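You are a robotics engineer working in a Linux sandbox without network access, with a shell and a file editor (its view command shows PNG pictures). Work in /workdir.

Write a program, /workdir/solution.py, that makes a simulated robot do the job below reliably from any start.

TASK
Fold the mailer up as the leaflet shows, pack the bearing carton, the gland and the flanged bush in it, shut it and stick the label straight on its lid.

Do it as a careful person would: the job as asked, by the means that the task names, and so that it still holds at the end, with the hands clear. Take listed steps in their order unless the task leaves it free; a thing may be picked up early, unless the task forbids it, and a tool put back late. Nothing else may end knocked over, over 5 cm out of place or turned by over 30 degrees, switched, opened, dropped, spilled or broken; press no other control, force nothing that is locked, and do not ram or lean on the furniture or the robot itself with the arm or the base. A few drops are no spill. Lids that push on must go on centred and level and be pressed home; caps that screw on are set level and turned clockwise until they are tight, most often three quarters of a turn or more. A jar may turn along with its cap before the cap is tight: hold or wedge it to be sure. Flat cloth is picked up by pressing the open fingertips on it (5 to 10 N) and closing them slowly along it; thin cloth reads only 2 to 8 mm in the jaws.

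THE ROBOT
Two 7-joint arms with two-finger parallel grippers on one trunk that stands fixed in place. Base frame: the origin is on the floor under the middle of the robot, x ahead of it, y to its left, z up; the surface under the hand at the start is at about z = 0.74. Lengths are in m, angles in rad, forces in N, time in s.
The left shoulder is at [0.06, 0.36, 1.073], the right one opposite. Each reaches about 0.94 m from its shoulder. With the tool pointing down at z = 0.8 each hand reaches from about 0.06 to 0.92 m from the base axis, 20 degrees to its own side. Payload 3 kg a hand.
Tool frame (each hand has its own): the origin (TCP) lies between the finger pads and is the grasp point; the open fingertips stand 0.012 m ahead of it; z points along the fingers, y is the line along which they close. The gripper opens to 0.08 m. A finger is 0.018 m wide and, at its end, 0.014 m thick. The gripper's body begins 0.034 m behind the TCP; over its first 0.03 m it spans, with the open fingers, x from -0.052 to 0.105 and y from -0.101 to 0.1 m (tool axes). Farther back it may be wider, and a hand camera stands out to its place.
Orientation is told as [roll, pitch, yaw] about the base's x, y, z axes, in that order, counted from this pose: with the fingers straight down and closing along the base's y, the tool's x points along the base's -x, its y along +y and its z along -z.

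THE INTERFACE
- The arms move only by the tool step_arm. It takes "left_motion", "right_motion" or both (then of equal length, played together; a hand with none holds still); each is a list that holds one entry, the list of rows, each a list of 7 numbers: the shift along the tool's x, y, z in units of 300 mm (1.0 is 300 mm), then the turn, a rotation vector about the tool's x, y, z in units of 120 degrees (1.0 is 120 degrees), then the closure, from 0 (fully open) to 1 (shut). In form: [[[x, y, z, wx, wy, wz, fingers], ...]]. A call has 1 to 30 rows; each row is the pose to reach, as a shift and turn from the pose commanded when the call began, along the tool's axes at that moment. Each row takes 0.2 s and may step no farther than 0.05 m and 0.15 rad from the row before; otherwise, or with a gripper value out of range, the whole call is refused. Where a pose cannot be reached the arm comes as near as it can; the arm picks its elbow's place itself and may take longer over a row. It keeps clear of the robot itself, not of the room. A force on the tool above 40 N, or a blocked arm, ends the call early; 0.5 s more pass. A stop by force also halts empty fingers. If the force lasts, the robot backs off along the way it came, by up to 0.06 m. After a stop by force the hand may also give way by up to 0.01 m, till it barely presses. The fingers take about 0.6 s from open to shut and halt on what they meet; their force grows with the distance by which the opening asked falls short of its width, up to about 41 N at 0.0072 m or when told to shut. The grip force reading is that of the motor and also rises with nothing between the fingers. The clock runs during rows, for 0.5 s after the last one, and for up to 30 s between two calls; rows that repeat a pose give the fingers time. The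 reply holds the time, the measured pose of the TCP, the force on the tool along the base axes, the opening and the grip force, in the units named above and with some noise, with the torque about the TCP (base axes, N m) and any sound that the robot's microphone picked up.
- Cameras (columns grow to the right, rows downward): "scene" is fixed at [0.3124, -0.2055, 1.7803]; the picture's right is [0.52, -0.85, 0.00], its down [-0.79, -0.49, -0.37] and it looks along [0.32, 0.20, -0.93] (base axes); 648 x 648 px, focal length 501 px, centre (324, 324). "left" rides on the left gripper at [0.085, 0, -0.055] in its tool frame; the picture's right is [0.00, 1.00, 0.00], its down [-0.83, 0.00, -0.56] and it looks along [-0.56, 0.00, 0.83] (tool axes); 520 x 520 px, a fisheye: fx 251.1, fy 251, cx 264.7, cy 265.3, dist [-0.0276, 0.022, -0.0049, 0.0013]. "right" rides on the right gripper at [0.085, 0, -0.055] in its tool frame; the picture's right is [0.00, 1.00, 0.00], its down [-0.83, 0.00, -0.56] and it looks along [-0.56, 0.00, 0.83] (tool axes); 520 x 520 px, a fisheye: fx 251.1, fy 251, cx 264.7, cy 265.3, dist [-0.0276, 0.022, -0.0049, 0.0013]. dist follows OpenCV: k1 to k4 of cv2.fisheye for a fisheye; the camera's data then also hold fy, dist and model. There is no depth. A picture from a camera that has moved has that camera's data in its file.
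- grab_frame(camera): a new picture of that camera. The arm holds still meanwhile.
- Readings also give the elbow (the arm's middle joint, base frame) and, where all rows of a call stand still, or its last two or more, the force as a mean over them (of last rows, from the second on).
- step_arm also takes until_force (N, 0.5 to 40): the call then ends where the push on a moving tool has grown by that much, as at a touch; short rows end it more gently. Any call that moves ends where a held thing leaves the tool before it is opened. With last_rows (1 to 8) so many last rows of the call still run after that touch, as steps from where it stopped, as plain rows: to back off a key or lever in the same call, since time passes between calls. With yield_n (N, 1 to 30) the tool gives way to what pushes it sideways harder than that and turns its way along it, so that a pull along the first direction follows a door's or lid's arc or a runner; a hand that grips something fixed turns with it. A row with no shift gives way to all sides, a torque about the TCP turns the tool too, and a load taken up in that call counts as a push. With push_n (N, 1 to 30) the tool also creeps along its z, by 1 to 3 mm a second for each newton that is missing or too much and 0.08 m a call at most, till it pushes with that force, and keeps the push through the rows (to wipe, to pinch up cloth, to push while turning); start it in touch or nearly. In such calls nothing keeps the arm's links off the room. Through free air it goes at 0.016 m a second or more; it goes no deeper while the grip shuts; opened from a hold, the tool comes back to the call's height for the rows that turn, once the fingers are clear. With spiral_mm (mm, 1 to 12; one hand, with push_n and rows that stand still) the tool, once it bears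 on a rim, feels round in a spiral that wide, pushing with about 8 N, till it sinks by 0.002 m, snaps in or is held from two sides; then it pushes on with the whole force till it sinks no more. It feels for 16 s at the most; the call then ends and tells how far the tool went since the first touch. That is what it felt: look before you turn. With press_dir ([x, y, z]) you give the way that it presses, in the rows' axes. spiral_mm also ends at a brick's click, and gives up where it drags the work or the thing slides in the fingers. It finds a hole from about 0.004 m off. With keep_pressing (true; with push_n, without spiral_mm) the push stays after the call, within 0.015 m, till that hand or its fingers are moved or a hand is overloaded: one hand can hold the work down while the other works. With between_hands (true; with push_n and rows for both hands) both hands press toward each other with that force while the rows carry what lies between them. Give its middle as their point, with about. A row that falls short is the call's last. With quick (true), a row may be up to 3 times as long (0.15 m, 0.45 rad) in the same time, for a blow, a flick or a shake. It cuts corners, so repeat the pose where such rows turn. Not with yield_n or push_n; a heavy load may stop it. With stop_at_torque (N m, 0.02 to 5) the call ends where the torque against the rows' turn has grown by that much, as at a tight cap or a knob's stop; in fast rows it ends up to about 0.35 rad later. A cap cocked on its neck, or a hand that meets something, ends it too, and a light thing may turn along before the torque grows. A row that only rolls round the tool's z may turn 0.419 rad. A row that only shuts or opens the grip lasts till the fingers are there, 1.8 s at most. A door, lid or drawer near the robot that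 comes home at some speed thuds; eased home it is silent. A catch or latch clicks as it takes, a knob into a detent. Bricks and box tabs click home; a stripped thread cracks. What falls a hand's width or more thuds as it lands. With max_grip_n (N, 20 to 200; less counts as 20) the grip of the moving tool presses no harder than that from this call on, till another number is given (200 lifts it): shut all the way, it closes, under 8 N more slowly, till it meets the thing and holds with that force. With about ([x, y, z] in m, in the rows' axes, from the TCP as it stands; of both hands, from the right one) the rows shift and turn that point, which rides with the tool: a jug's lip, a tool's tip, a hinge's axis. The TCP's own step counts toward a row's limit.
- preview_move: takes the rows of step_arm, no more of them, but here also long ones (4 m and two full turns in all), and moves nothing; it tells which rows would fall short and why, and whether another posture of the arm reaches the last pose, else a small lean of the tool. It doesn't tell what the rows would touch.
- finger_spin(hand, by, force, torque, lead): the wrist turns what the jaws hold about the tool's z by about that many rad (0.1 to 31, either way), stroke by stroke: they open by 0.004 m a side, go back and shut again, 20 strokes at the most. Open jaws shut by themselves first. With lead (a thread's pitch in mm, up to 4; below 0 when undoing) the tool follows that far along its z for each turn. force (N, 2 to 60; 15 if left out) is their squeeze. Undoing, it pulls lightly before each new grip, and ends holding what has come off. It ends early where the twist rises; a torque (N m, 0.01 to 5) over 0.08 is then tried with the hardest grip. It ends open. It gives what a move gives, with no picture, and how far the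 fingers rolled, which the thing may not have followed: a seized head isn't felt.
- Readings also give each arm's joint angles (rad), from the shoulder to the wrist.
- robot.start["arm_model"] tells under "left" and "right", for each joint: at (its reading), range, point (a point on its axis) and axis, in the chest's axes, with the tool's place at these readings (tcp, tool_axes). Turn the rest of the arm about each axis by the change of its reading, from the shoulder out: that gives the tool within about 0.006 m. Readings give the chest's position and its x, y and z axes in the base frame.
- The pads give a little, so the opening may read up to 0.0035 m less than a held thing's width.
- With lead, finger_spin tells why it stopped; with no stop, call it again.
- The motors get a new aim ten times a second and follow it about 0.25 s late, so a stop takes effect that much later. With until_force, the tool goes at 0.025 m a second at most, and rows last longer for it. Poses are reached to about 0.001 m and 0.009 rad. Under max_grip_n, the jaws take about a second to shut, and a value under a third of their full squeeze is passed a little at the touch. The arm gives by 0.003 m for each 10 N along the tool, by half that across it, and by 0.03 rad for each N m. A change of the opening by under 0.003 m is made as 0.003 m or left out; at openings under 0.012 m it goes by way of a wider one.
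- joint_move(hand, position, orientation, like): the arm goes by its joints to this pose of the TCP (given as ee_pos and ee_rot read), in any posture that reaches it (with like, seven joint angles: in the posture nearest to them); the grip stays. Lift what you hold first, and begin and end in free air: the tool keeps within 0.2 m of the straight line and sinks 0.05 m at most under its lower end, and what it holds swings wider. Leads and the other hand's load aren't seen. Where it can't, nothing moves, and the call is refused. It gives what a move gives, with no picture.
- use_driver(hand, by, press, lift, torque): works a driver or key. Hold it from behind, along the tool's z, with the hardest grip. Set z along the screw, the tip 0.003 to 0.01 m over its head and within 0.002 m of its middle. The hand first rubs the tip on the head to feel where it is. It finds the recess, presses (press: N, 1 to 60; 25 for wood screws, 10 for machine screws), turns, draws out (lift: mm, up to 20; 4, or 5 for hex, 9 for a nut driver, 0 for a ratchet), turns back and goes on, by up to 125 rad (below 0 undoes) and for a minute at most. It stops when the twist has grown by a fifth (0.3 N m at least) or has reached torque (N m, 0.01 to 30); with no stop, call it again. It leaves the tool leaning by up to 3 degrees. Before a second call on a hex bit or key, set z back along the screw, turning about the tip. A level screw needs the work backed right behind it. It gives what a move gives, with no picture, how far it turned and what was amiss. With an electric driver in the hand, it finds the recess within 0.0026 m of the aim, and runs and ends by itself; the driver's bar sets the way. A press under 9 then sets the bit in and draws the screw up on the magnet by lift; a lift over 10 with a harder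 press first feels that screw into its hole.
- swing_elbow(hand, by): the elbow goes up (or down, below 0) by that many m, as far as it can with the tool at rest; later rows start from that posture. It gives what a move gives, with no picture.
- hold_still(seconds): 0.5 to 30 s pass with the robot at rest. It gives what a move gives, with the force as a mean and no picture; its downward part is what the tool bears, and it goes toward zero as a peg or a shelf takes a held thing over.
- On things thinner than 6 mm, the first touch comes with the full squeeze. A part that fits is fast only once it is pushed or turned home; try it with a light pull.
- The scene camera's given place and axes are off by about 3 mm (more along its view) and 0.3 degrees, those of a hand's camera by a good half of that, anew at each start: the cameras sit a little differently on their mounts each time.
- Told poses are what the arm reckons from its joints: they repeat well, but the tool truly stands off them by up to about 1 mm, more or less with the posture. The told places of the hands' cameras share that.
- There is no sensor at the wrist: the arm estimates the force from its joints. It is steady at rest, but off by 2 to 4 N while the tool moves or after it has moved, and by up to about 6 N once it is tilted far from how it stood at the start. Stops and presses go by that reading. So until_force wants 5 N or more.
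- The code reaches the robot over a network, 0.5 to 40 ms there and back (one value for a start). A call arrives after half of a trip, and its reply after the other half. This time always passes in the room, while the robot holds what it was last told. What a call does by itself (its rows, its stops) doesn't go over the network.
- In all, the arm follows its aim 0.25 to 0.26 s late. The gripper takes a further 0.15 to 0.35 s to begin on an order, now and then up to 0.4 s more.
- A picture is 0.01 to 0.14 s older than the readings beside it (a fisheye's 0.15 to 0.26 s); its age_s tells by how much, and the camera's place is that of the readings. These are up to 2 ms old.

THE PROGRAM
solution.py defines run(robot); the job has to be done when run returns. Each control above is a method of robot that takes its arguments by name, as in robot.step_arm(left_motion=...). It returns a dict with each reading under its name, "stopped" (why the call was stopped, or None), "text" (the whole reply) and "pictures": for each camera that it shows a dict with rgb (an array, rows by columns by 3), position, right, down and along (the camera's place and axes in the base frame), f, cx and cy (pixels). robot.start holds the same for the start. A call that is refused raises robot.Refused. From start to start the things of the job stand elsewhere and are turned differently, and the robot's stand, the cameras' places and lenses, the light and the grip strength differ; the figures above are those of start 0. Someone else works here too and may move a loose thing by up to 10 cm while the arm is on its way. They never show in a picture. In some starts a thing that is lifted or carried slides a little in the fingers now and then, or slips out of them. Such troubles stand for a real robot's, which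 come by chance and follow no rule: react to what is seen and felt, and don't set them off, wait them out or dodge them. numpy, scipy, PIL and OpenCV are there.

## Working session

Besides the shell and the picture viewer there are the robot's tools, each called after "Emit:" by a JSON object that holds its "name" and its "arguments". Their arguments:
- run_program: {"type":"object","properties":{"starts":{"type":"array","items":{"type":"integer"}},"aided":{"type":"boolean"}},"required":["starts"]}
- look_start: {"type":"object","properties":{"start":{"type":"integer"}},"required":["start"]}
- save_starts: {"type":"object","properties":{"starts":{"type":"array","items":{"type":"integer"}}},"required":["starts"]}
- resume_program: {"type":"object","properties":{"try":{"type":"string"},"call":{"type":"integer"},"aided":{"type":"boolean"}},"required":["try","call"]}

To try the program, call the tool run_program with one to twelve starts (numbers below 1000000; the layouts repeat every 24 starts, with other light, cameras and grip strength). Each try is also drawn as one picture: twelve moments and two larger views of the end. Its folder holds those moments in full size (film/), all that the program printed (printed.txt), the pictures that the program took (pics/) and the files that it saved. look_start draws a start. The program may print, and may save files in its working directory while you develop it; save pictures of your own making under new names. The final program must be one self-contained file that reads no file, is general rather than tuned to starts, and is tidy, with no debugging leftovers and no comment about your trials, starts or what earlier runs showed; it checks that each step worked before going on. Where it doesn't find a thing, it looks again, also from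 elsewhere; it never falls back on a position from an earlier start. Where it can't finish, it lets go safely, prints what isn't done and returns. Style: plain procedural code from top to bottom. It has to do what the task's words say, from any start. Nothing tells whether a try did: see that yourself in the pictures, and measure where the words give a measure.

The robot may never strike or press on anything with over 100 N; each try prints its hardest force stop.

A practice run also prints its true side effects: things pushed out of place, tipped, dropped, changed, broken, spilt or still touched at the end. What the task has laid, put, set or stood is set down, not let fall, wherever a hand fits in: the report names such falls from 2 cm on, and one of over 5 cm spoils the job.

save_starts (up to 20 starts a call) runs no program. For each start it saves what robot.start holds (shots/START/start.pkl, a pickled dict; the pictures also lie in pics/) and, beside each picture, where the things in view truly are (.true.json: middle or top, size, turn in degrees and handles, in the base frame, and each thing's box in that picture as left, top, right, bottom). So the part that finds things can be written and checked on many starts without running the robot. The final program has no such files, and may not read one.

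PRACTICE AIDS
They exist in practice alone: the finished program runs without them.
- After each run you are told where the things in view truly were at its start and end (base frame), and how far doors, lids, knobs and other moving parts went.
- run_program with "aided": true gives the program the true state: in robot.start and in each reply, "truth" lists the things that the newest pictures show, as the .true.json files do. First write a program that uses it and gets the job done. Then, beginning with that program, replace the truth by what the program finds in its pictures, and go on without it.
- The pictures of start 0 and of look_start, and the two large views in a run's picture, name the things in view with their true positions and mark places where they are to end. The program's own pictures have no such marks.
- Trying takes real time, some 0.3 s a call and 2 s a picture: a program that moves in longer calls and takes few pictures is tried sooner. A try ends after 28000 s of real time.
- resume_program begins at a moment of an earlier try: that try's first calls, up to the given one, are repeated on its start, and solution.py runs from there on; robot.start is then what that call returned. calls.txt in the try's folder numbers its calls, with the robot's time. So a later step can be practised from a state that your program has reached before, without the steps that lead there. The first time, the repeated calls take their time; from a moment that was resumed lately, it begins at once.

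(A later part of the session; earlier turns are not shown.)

```bash
cd /workdir && sed -n 255,680p solution.py
```

```text
# ---------------------------------------------------------------- seeing

MOUNT_SPREAD = np.array([1.8, 1.8, 2.2, 0.2, 0.2, 0.2])     # mm and degrees that a camera may sit off its told place
WINDOW = np.ones((7, 7), np.uint8)
HAND_HULL = np.array([*product((-32, 32), range(-105, 106, 35), (-30, -130)), *product((-55, 55), (-55, 55), range(-130, -331, -50))])


def sorted_picture(hand, picture):
    """The picture with its pixels sorted by colour. The table's wood sets the white balance.

    Only broad wood counts as table, since the card's cut edges have the same colour. So may the other hand, lit from the table.
    """
    picture, (position, rotation) = dict(picture, hand=hand), measured(OTHER[hand])
    other_hand = cv2.convexHull(np.float32(project(picture, position + HAND_HULL @ rotation.T / 1000)))
    red, green, blue = cv2.split(cv2.GaussianBlur(picture['rgb'].astype(np.float32), (0, 0), 0.7))
    rows, columns = np.indices(red.shape) - np.array([picture['cy'], picture['cx']])[:, None, None]
    usable = (np.hypot(rows, columns) < 272) & (rows < 168 - 0.0011 * columns ** 2)
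    tint, flush = (blue - red) / (blue + red + 12), (red - green) / (red + green + 12)
    light = (red + green + blue) / 3
    brown = usable & (tint < -0.15) & (tint > -0.42) & (flush < 0.2) & (light > 50)
    tint, flush, light = tint - np.median(tint[brown]) - 0.28, flush - np.median(flush[brown]) + 0.1, light / np.median(light[brown])
    grey = usable & (np.abs(tint) < 0.15)
    wood = usable & (np.abs(tint + 0.29) < 0.12) & (flush < 0.2) & (covered(red, [other_hand]) == 0)
    return dict(picture, yellow=-tint - flush - 0.18, light=light, blueness=blue - red, blue=usable & (tint > 0.22),
                wood=wood, table=cv2.morphologyEx(np.uint8(wood), cv2.MORPH_OPEN, WINDOW) > 0,
                white=grey & (light > 1.25), dark=grey & (light < 0.85))


def take_pictures(*hands):
    note(S['robot'].hold_still(seconds=0.5))
    return [sorted_picture(hand, note(S['robot'].grab_frame(camera=hand))['pictures'][hand]) for hand in hands]


def project(picture, positions, mount=None):
    """The pixels of positions in a fisheye picture."""
    mount = S['mount'][picture['hand']] if mount is None else mount
    axes = np.array([picture['right'], picture['down'], picture['along']])
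    seen = ((positions - picture['position']) @ axes.T - mount[:3] / 1000) @ turn(mount[3:], 1)
    aside = np.hypot(seen[..., 0], seen[..., 1]) + 1e-9
    angle = np.minimum(np.arctan2(aside, seen[..., 2]), 1.6)
    bent = angle * np.polyval([*picture['dist'][::-1], 1], angle ** 2)
    return seen[..., :2] * (bent / aside)[..., None] * (picture['f'], picture['fy']) + (picture['cx'], picture['cy'])


def sample(image, pixels):
    """An image's values at a two-dimensional array of pixels."""
    return cv2.remap(np.asarray(image, np.float32), np.asarray(pixels, np.float32), None, cv2.INTER_LINEAR)


def covered(image, faces):
    mask = np.zeros(image.shape, np.uint8)
    for face in faces:
        cv2.fillPoly(mask, [np.round(face * 8).astype(np.int32)], 1, shift=3)
    return mask


def edge_image(signal, inside, outside):
    """An image that falls through zero where the inside colour gives way to the outside one."""
    near = cv2.dilate(inside.astype(np.uint8), WINDOW) & cv2.dilate(outside.astype(np.uint8), WINDOW)
    return np.where(near, signal - (cv2.dilate(signal, WINDOW) + cv2.erode(signal, WINDOW)) / 2, np.nan)


def edge_offsets(edges, faces, reach):
    """For the points round some faces: the way out, and how many pixels that way the edge is seen (inf where it is not)."""
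    points = np.vstack(faces)
    tangents = np.vstack([(np.roll(face, -1, 0) - np.roll(face, 1, 0)) * np.copysign(1, cv2.contourArea(face.astype(np.float32), True))
                          for face in faces])
    normals = tangents[:, ::-1] * (1, -1) / (np.linalg.norm(tangents, axis=1, keepdims=True) + 1e-9)
    steps = np.arange(-reach, reach + 0.1, 0.5)
    profile = sample(edges, points[:, None] + steps[:, None] * normals[:, None])
    on_rim = sample(covered(edges, faces), points[:, None] + np.array([[2.5], [5]]) * normals[:, None]).max(axis=1) < 0.3
    falling = (profile[:, :-1] > 0) & (profile[:, 1:] < 0) & on_rim[:, None]
    crossings = np.where(falling, steps[:-1] + 0.5 * profile[:, :-1] / np.maximum(-np.diff(profile), 1e-9), np.inf)
    return normals, crossings[np.arange(len(points)), np.abs(crossings).argmin(axis=1)]


def fit_edges(edge_images, draw, guess, spread, reaches=(14, 10, 7, 5, 4, 3, 3)):
    """The values, near the guess, for which the faces that `draw` gives for each picture end at that picture's edges."""
    def points(change):
        return np.vstack([np.vstack(faces) for faces in draw(guess + change * spread)])
    change = np.zeros(len(guess))
    for reach in reaches:
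        found = [edge_offsets(*entry, reach) for entry in zip(edge_images, draw(guess + change * spread))]
        normals, offsets = (np.concatenate(part) for part in zip(*found))
        seen, now = np.isfinite(offsets), points(change)
        slopes = np.column_stack([((points(change + step) - now) * normals).sum(axis=1)[seen] * 100 for step in np.eye(len(guess)) / 100])
        weights = 0.4 / (1 + (4 * offsets[seen] / reach) ** 2)
        change += np.linalg.solve(slopes.T * weights @ slopes + np.eye(len(guess)), slopes.T * weights @ offsets[seen] - change)
    return guess + change * spread


def best_frame(pictures, points, votes, around, reach, turns, stride):
    """The frame, within `reach` m and `turns` degrees of another, in which the pixels of some points get the most votes."""
    step = np.array([stride, stride, 10])
    span = np.ceil([reach, reach, turns] / step)
    for _ in range(3):
        xs, ys, yaws = (middle + size * np.arange(-count, count + 1) for middle, size, count in zip(around, step, span))
        shifts = np.array([(x, y, 0) for x in xs for y in ys])
        tally = np.array([sum(votes(picture, project(picture, shifts[:, None] + place((0, 0, yaw), points))) for picture in pictures)
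                          for yaw in yaws])
        yaw, shift = np.unravel_index(tally.argmax(), tally.shape)
        around, step, span = (*shifts[shift, :2], yaws[yaw]), step / 3, (3, 3, 3)
    return around


# ---------------------------------------------------------------- seeing the mailer

MID = 1.5           # mm, half the card's thickness
# Each panel of the flat blank: the panel that it hangs on, and its corners (mm), counter-clockwise from its crease.
MIDDLE_PANELS = {
    'floor': (None, [(-98.3, -59), (98.3, -59), (98.3, 59), (-98.3, 59)]),
    'front wall': ('floor', [(95, -59), (-95, -59), (-95, -123.5), (-11, -123.5), (-7, -114), (7, -114), (11, -123.5), (95, -123.5)]),
    'back wall': ('floor', [(-95, 59), (95, 59), (95, 124.1), (-95, 124.1)]),
    'lid': ('back wall', [(-87, 124.1), (87, 124.1), (87, 238.7), (-87, 238.7)]),
    'tuck': ('lid', [(-82.5, 238.7), (82.5, 238.7), (82.5, 279), (77, 291.5), (64, 297), (-64, 297), (-77, 291.5), (-82.5, 279)])}
SIDE_PANELS = {
    'front ear': ('front wall', [(94.9, -61), (94.9, -120), (125, -120), (149.5, -106), (149.5, -61)]),
    'back ear': ('back wall', [(94.9, 120), (94.9, 61), (149.5, 61), (149.5, 106), (125, 120)]),
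    'outer wall': ('floor', [(98.3, 59.5), (98.3, -59.5), (163.3, -59.5), (163.3, 59.5)]),
    'wall top': ('outer wall', [(163.3, 55.5), (163.3, -55.5), (170, -55.5), (170, 55.5)]),
    'inner wall': ('wall top', [(170, 55.5), (170, -55.5), (232.5, -52.5), (232.5, 52.5)]),
    'wing': ('lid', [(87, 232), (87, 127), (105, 133), (120, 146), (142, 175), (142, 211.5)])}


def dense(polygon, spacing):
    corners = np.asarray(polygon, float)
    rim = np.vstack([np.linspace(a, b, max(1, int(np.ceil(np.linalg.norm(b - a) / spacing))), endpoint=False)
                     for a, b in zip(corners, np.roll(corners, -1, axis=0))])
    return np.column_stack([rim, np.zeros(len(rim))])


def all_panels():
    """For each panel: the one that it hangs on, a point of its crease, the crease's direction and the panel's rim."""
    outlines = dict(MIDDLE_PANELS)
    for hand in HANDS:
        for name, (parent, corners) in SIDE_PANELS.items():
            own = corners if hand == 'right' else [(-x, y) for x, y in corners[1::-1] + corners[:1:-1]]
            outlines[hand + ' ' + name] = (parent if parent in MIDDLE_PANELS else hand + ' ' + parent, own)
    rims = {name: (parent, dense(corners, 6) + UP * MID) for name, (parent, corners) in outlines.items()}
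    return {name: (parent, rim[0], (rim[1] - rim[0]) / np.linalg.norm(rim[1] - rim[0]), rim) for name, (parent, rim) in rims.items()}


PANELS = all_panels()
OUTLINE = np.vstack([rim for *_, rim in PANELS.values()])[::4]


def folded(angles):
    """Each panel's rim and normal in the mailer's frame, for the angles of the creases that are not flat."""
    poses = {None: (np.eye(3), np.zeros(3))}
    for name, (parent, pivot, axis, _) in PANELS.items():
        rotation, shift = poses[parent]
        fold = turn(axis, angles[name]) if name in angles else np.eye(3)
        poses[name] = (rotation @ fold, shift + rotation @ (pivot - fold @ pivot))
    return [(rim @ poses[name][0].T + poses[name][1], poses[name][0][:, 2]) for name, (*_, rim) in PANELS.items()]


def mailer_faces(picture, frame, angles, mount=None):
    """The panels' faces that are turned to the camera, in pixels."""
    eye = local(frame, picture['position'])
    faces = [rim + normal * MID * np.clip((eye - rim[0]) @ normal / 10, -1, 1) for rim, normal in folded(angles)]
    return np.split(project(picture, place(frame, np.vstack(faces)), mount), np.cumsum([len(face) for face in faces[:-1]]))


def card_edges(pictures):
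    return [edge_image(picture['blueness'], cv2.dilate(np.uint8(picture['blue']), WINDOW, iterations=2), picture['table']) for picture in pictures]


def search_mailer(pictures, angles, around, reach, turns):
    """The frame in which the mailer's shape covers the most card and the least table."""
    faces = [rim[::4] for rim, _ in folded(angles)]
    ends = np.cumsum([len(face) for face in faces[:-1]])

    def votes(picture, candidates):
        image = cv2.resize(np.float32(2.0 * picture['blue'] - picture['wood']), None, fx=0.25, fy=0.25, interpolation=cv2.INTER_AREA)
        return np.array([np.vdot(image, covered(image, np.split(pixels / 4 - 0.375, ends))) for pixels in candidates])
    return best_frame(pictures, np.vstack(faces), votes, around, reach, turns, 0.03)


def fit_mailer(pictures, frame, angles):
    """The mailer's frame and the angles of its folded creases."""
    def draw(values):
        return [mailer_faces(picture, values[:3], dict(zip(angles, values[3:]))) for picture in pictures]
    values = fit_edges(card_edges(pictures), draw, np.array([*frame, *angles.values()], float), np.array([0.01, 0.01, 4] + [3] * len(angles)))
    return tuple(values[:3]), dict(zip(angles, values[3:]))


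def fit_cameras(pictures, frame):
    """Finds how the hands' cameras really sit, from views of the flat blank. Returns its frame."""
    def draw(values):
        return [mailer_faces(picture, values[:3], {}, values[3:].reshape(2, 6)[HANDS.index(picture['hand'])]) for picture in pictures]
    values = fit_edges(card_edges(pictures), draw, np.r_[frame, np.zeros(12)], np.r_[0.01, 0.01, 4, MOUNT_SPREAD, MOUNT_SPREAD])
    S['mount'] = dict(zip(HANDS, values[3:].reshape(2, 6)))
    return tuple(values[:3])


def misfit(pictures, frame, angles):
    """The share of the mailer's picture in which the table shows instead, or card where the table should."""
    wrong = right = 0
    for picture in pictures:
        mask = covered(picture['blue'], mailer_faces(picture, frame, angles))
        flat = covered(picture['blue'], mailer_faces(picture, frame, {}))
        wrong += (picture['table'] & (cv2.erode(mask, WINDOW) > 0)).sum() + (picture['blue'] & (flat > cv2.dilate(mask, WINDOW))).sum()
        right += (picture['blue'] & (mask > 0)).sum()
    return (wrong + 30) / (wrong + right + 30)


# ---------------------------------------------------------------- seeing the table, the parts and the label

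MAP_CELL = 2.0      # mm
MAP = np.stack(np.meshgrid(np.arange(0.1, 1.1, MAP_CELL / 1000), np.arange(-0.8, 0.8, MAP_CELL / 1000), [TABLE], indexing='ij'), -1)[:, :, 0]
PART_HEIGHT = {'bearing carton': 10, 'gland': 13, 'flanged bush': 18}     # mm, of what marks a part in a picture
PART_CORNERS = {'bearing carton': 4, 'gland': 6, 'flanged bush': 0}
FEEDER_TOP = 75.3
FEEDER_SIDE = (0.57, -0.42, -90.0)      # the middle of the table's right half
FEEDER_OUTLINE = dense([(-60, -17), (-30, -42), (30, -42), (60, -17), (60, 101), (-60, 101)], 200)
LABEL_OUTLINE = dense([(-30, -40), (30, -40), (30, 40), (-30, 40)], 4)


def map_cells(positions):
    cells = np.clip(np.round((positions[..., :2] - MAP[0, 0, :2]) * 1000 / MAP_CELL).astype(int), 0, np.array(MAP.shape[:2]) - 1)
    return cells[..., 0], cells[..., 1]


def paint(image, positions, value):
    cv2.fillConvexPoly(image, cv2.convexHull(np.column_stack(map_cells(positions)[::-1]).astype(np.int32)), value)


def map_table(pictures, frame, label):
    """The table's front edge, and for each cell of the map how far (mm) it lies from the feeder, the leaflet and the table's other rims."""
    seen = np.uint8(sum(sample(picture['wood'], project(picture, MAP)) for picture in pictures) > 0.5)
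    bright = np.uint8(sum(sample(picture['wood'] & (picture['light'] > 0.6), project(picture, MAP)) for picture in pictures) > 0.5)
    front = int(np.median(cv2.erode(bright, WINDOW)[:, np.abs(MAP[0, :, 1]) < 0.5].argmax(axis=0))) - 3
    paint(seen, place(frame, OUTLINE), 1)
    pieces = cv2.connectedComponents(cv2.morphologyEx(seen, cv2.MORPH_OPEN, WINDOW))[1]
    unseen = np.uint8(pieces != pieces[map_cells(place(frame, (0, 0, 0)))])
    unseen[:front + 12] = 0
    _, holes, sizes, _ = cv2.connectedComponentsWithStats(cv2.morphologyEx(unseen, cv2.MORPH_OPEN, WINDOW))
    free = np.uint8((holes == 0) | (sizes[holes, cv2.CC_STAT_AREA] * MAP_CELL ** 2 < 7000))
    paint(free, place(label, FEEDER_OUTLINE), 0)
    return MAP[front, 0, 0], MAP_CELL * (cv2.distanceTransform(free, cv2.DIST_L2, 5) - cv2.distanceTransform(1 - free, cv2.DIST_L2, 5))


def free_room(positions):
    return S['room'][map_cells(positions)].min()


def find_part(picture, name):
    """How well the best place in a picture looks like the part (about 1), and its frame."""
    pixels = project(picture, MAP + UP * PART_HEIGHT[name] / 1000)
    yellow, light = sample(picture['yellow'], pixels), sample(picture['light'], pixels)
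    blue = sample(cv2.dilate(picture['blue'].astype(np.uint8), WINDOW[:5, :5]), pixels)
    strange = np.clip(1 - blue - sample(picture['wood'], pixels), 0, 1)
    pale = np.clip(-(yellow + 0.03) / 0.07, 0, 1) * (1 - blue)
    across, along = np.mgrid[-30:31, -30:31] * MAP_CELL

    def ring(image, inner, outer, corners=0):
        zone = np.clip(np.minimum(np.hypot(across, along) - inner, outer - np.hypot(across, along)) / MAP_CELL + 0.5, 0, 1)
        return cv2.filter2D(image, -1, zone * np.cos(corners * np.arctan2(along, across)) / zone.sum())
    if name == 'bearing carton':
        score = 0.95 * ring(pale, -2, 28) - 1.7 * ring(strange, 48, 56)
    elif name == 'gland':
        score = 1.2 * (ring(pale, 12, 19) - ring(pale, -2, 9)) - 2 * ring(strange, 32, 40)
    else:
        shade = 1 - ring(light, -2, 9) / (ring(light, 11, 16) + ring(light, 24, 34) + 0.01) * 2
        score = 2 * shade - 2 * ring(np.maximum(pale, blue), -2, 18) - 2 * ring(strange, 32, 40)
    column, row = (pixels - (picture['cx'], picture['cy'])).transpose(2, 0, 1)
    in_view = (np.hypot(column, row) < 238) & (row < np.where(np.abs(column) < 75, 140, 55))       # off the rim and the open fingers
    score = np.where(in_view & (S['room'] > 15) & (MAP[..., 0] > S['edge']) & (from_shoulder('left', MAP.T)[0].T < 0.88), score, 0)
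    peak = np.unravel_index(score.argmax(), score.shape)
    near = np.linalg.norm(MAP - MAP[peak], axis=-1) < 0.012
    middle = np.average(MAP[near], axis=0, weights=np.maximum(score[near] - score[peak] + 0.12, 0))
    corners = PART_CORNERS[name]
    if not corners:
        return score[peak], (*middle[:2], 0.0)
    headings, radii = np.arange(0, 360, 5), np.linspace(0.9, 1.1, 5) * (30 if corners == 4 else 19.5)
    around = middle + (radii[:, None, None] * np.array([heading(a) for a in headings]) + UP * PART_HEIGHT[name]) / 1000
    wave = -sample(np.maximum(picture['yellow'], -0.14), project(picture, around)).sum(axis=0) @ np.exp(1j * corners * np.radians(headings))
    return score[peak], (*middle[:2], np.angle(wave, deg=True) / corners + (45 if corners == 4 else 0))


def share_of(pictures, colour, frame, points):
    return max(sample(picture[colour], project(picture, place(frame, points)[None])).mean() for picture in pictures)


def fit_label(pictures, frame, top, reaches):
    """How well the label shows (about 1) near a frame at a height, and its own frame."""
    edges = [edge_image(picture['light'], picture['white'], ~picture['white']) for picture in pictures]
    frame = tuple(fit_edges(edges, lambda values: [[project(picture, place(values, LABEL_OUTLINE + UP * top))] for picture in pictures],
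                            np.array(frame), np.array([0.01, 0.01, 5]), reaches))
    return share_of(pictures, 'white', frame, 0.88 * LABEL_OUTLINE + UP * top), frame


def find_label(pictures, around, reach, feeder=True):
    """How well the label shows at the feeder's height (about 1), and its frame. With `feeder`, that has to lie toward its Y."""
    label = np.vstack([LABEL_OUTLINE[::2] * share for share in (0.88, 0.4)]) + UP * FEEDER_TOP
    beside = np.array([(x, y, FEEDER_TOP) for x in range(-51, 52, 17) for y in range(0, 91, 15) if abs(x) > 40 or y > 50])

    def votes(picture, candidates):
        return sum(weight * sample(picture[colour] * 1.0 - picture['wood'], pixels).sum(axis=1)
                   for colour, weight, pixels in zip(('white', 'dark'), (1, feeder), np.split(candidates, [len(label)], axis=1)))
    frame = best_frame(pictures, np.vstack([label, beside]), votes, around, reach, 60, 0.009)
    score, frame = fit_label(pictures, frame, FEEDER_TOP, (5, 4, 3, 2, 2))
    return min(score, share_of(pictures, 'dark', frame, beside)) if feeder else score, frame


# ---------------------------------------------------------------- looking

BASE = (0.0, 0.0, 0.0)
GOOD_FIT = 0.02


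def look_pose(frame, hand, shift=(0, 0, 0)):
    """The hand high beside the mailer, with its camera over the front wall."""
    return tip_pose(frame, np.add((SIDE[hand] * 180, -25, 220), shift), -90, gap=80)


def rest_pose(hand):
    return tip_pose(BASE, (480, -SIDE[hand] * 430, 230), 180, gap=80)


def reset_posture(hand, posture=WORKING):
    """The arm's posture drifts as it works. This sets it anew, far to the side, and brings the hand back beside the mailer."""
    aside = tip_pose(BASE, (630, -SIDE[hand] * 500, 280), 180, gap=80)
    travel(hand, aside, 280)
    go_by_joints(hand, aside, posture)
    travel(hand, look_pose(S['frame'], hand), 230)


def attempt(step, frame, hand):
    """Does a step with one hand. If that is stopped, the hand backs off and the other one takes its place again."""
    hold = S['aim'][OTHER[hand]]
    try:
        step(frame, hand)
    except Trouble as trouble:
        print('Backing off, as %s.' % trouble)
        back_off(hand)
        play({OTHER[hand]: [hold]}, 12, 3)
        if 'out of reach' in str(trouble):
            reset_posture(hand)


def square_to_robot(frame):
    return max(0.44, frame[0]), frame[1], -90.0


def apart(a, b):
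    """By how many mm two frames differ, at 150 mm from their middle."""
    return 1000 * np.hypot(a[0] - b[0], a[1] - b[1]) + 150 * abs(np.radians(wrap(a[2] - b[2])))


def see_mailer(hands, *folds):
    """Finds the mailer, from where the hands are or else from elsewhere, and notes which of these sets of new folds it shows."""
    options = [{**S['folds'], **fold} for fold in folds or [{}]]
    for shift in (None, (0, 0, 40), (0, 30, 80)):
        if shift:
            travel_both({hand: (*look_pose(square_to_robot(S['frame']), hand, shift)[:2], None) for hand in hands}, 260)
        pictures = take_pictures(*hands)
        for moved in (False, True):
            fits = [fit_mailer(pictures, search_mailer(pictures, angles, S['frame'], 0.14, 40) if moved else S['frame'], angles) for angles in options]
            misfits = [misfit(pictures, *fit) + 0.001 * rank for rank, fit in enumerate(fits)]
            best = np.argmin(misfits)
            if misfits[best] < GOOD_FIT:
                S.update(frame=fits[best][0], angles=fits[best][1], folds=options[best])
                return S['frame']
    raise Trouble('the mailer does not look as it should')


def has_moved(*hands):
    return apart(S['frame'], see_mailer(hands)) > 7


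def look(hand, *folds, shift=(0, 0, 0)):
    travel(hand, look_pose(S['frame'], hand, shift), 200)
    return see_mailer([hand], *folds)


def angle_of(crease):
    return S['angles'].get(crease, 0)


def see_part(name, pictures=()):
    """Finds a part in the pictures at hand, or else looks for it from high over the table. Returns its frame."""
    for spot in (None, (470, 330, 280), (600, 330, 280), (470, 160, 300)):
        if spot:
            travel('left', tip_pose(BASE, spot, 180, gap=80), 290)
            pictures = take_pictures('left')
        score, frame = max([find_part(picture, name) for picture in pictures] + [(0, BASE)])
        if score > 0.6:
            S['parts'][name] = frame
            return frame
    raise Trouble('the %s was not found' % name)


def see_label(pictures, around, reach):
    for spot in (None, (520, -400, 290), (680, -400, 290)):
        if spot:
            travel('right', tip_pose(BASE, spot, 180, gap=80), 290)
            pictures, around, reach = take_pictures('right'), FEEDER_SIDE, 0.24
        score, frame = find_label(pictures, around, reach)
        if score > 0.8:
            S['label'] = frame
            return frame
    raise Trouble('the label was not found')


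def survey():
    """Looks the table over from both sides and from above the blank."""
    for _ in range(3):
        S.update(mount={hand: np.zeros(6) for hand in HANDS}, folds={}, angles={}, parts={})
        travel_both({hand: tip_pose(BASE, (490, -SIDE[hand] * 380, 320), -90 * SIDE[hand], 90 * SIDE[hand], 12, gap=80) for hand in HANDS}, 330)
        pictures = take_pictures(*HANDS)
        frame = search_mailer(pictures, {}, (0.5, -0.05, 0), 0.24, 180)
        travel_both({hand: look_pose(square_to_robot(frame), hand) for hand in HANDS}, 230)
        pictures += take_pictures(*HANDS)
        S['frame'] = fit_cameras(pictures, search_mailer(pictures, {}, frame, 0.05, 180))
        if max(misfit(pictures[:2], S['frame'], {}), misfit(pictures[2:], S['frame'], {})) < GOOD_FIT:
            break
    else:
        raise Trouble('the flat mailer was not found')
    S['edge'], S['room'] = map_table(pictures, S['frame'], see_label(pictures[1::2], FEEDER_SIDE, 0.24))
    for name in PART_HEIGHT:
        see_part(name, pictures[::2])


# ---------------------------------------------------------------- the flat blank and its surroundings
```

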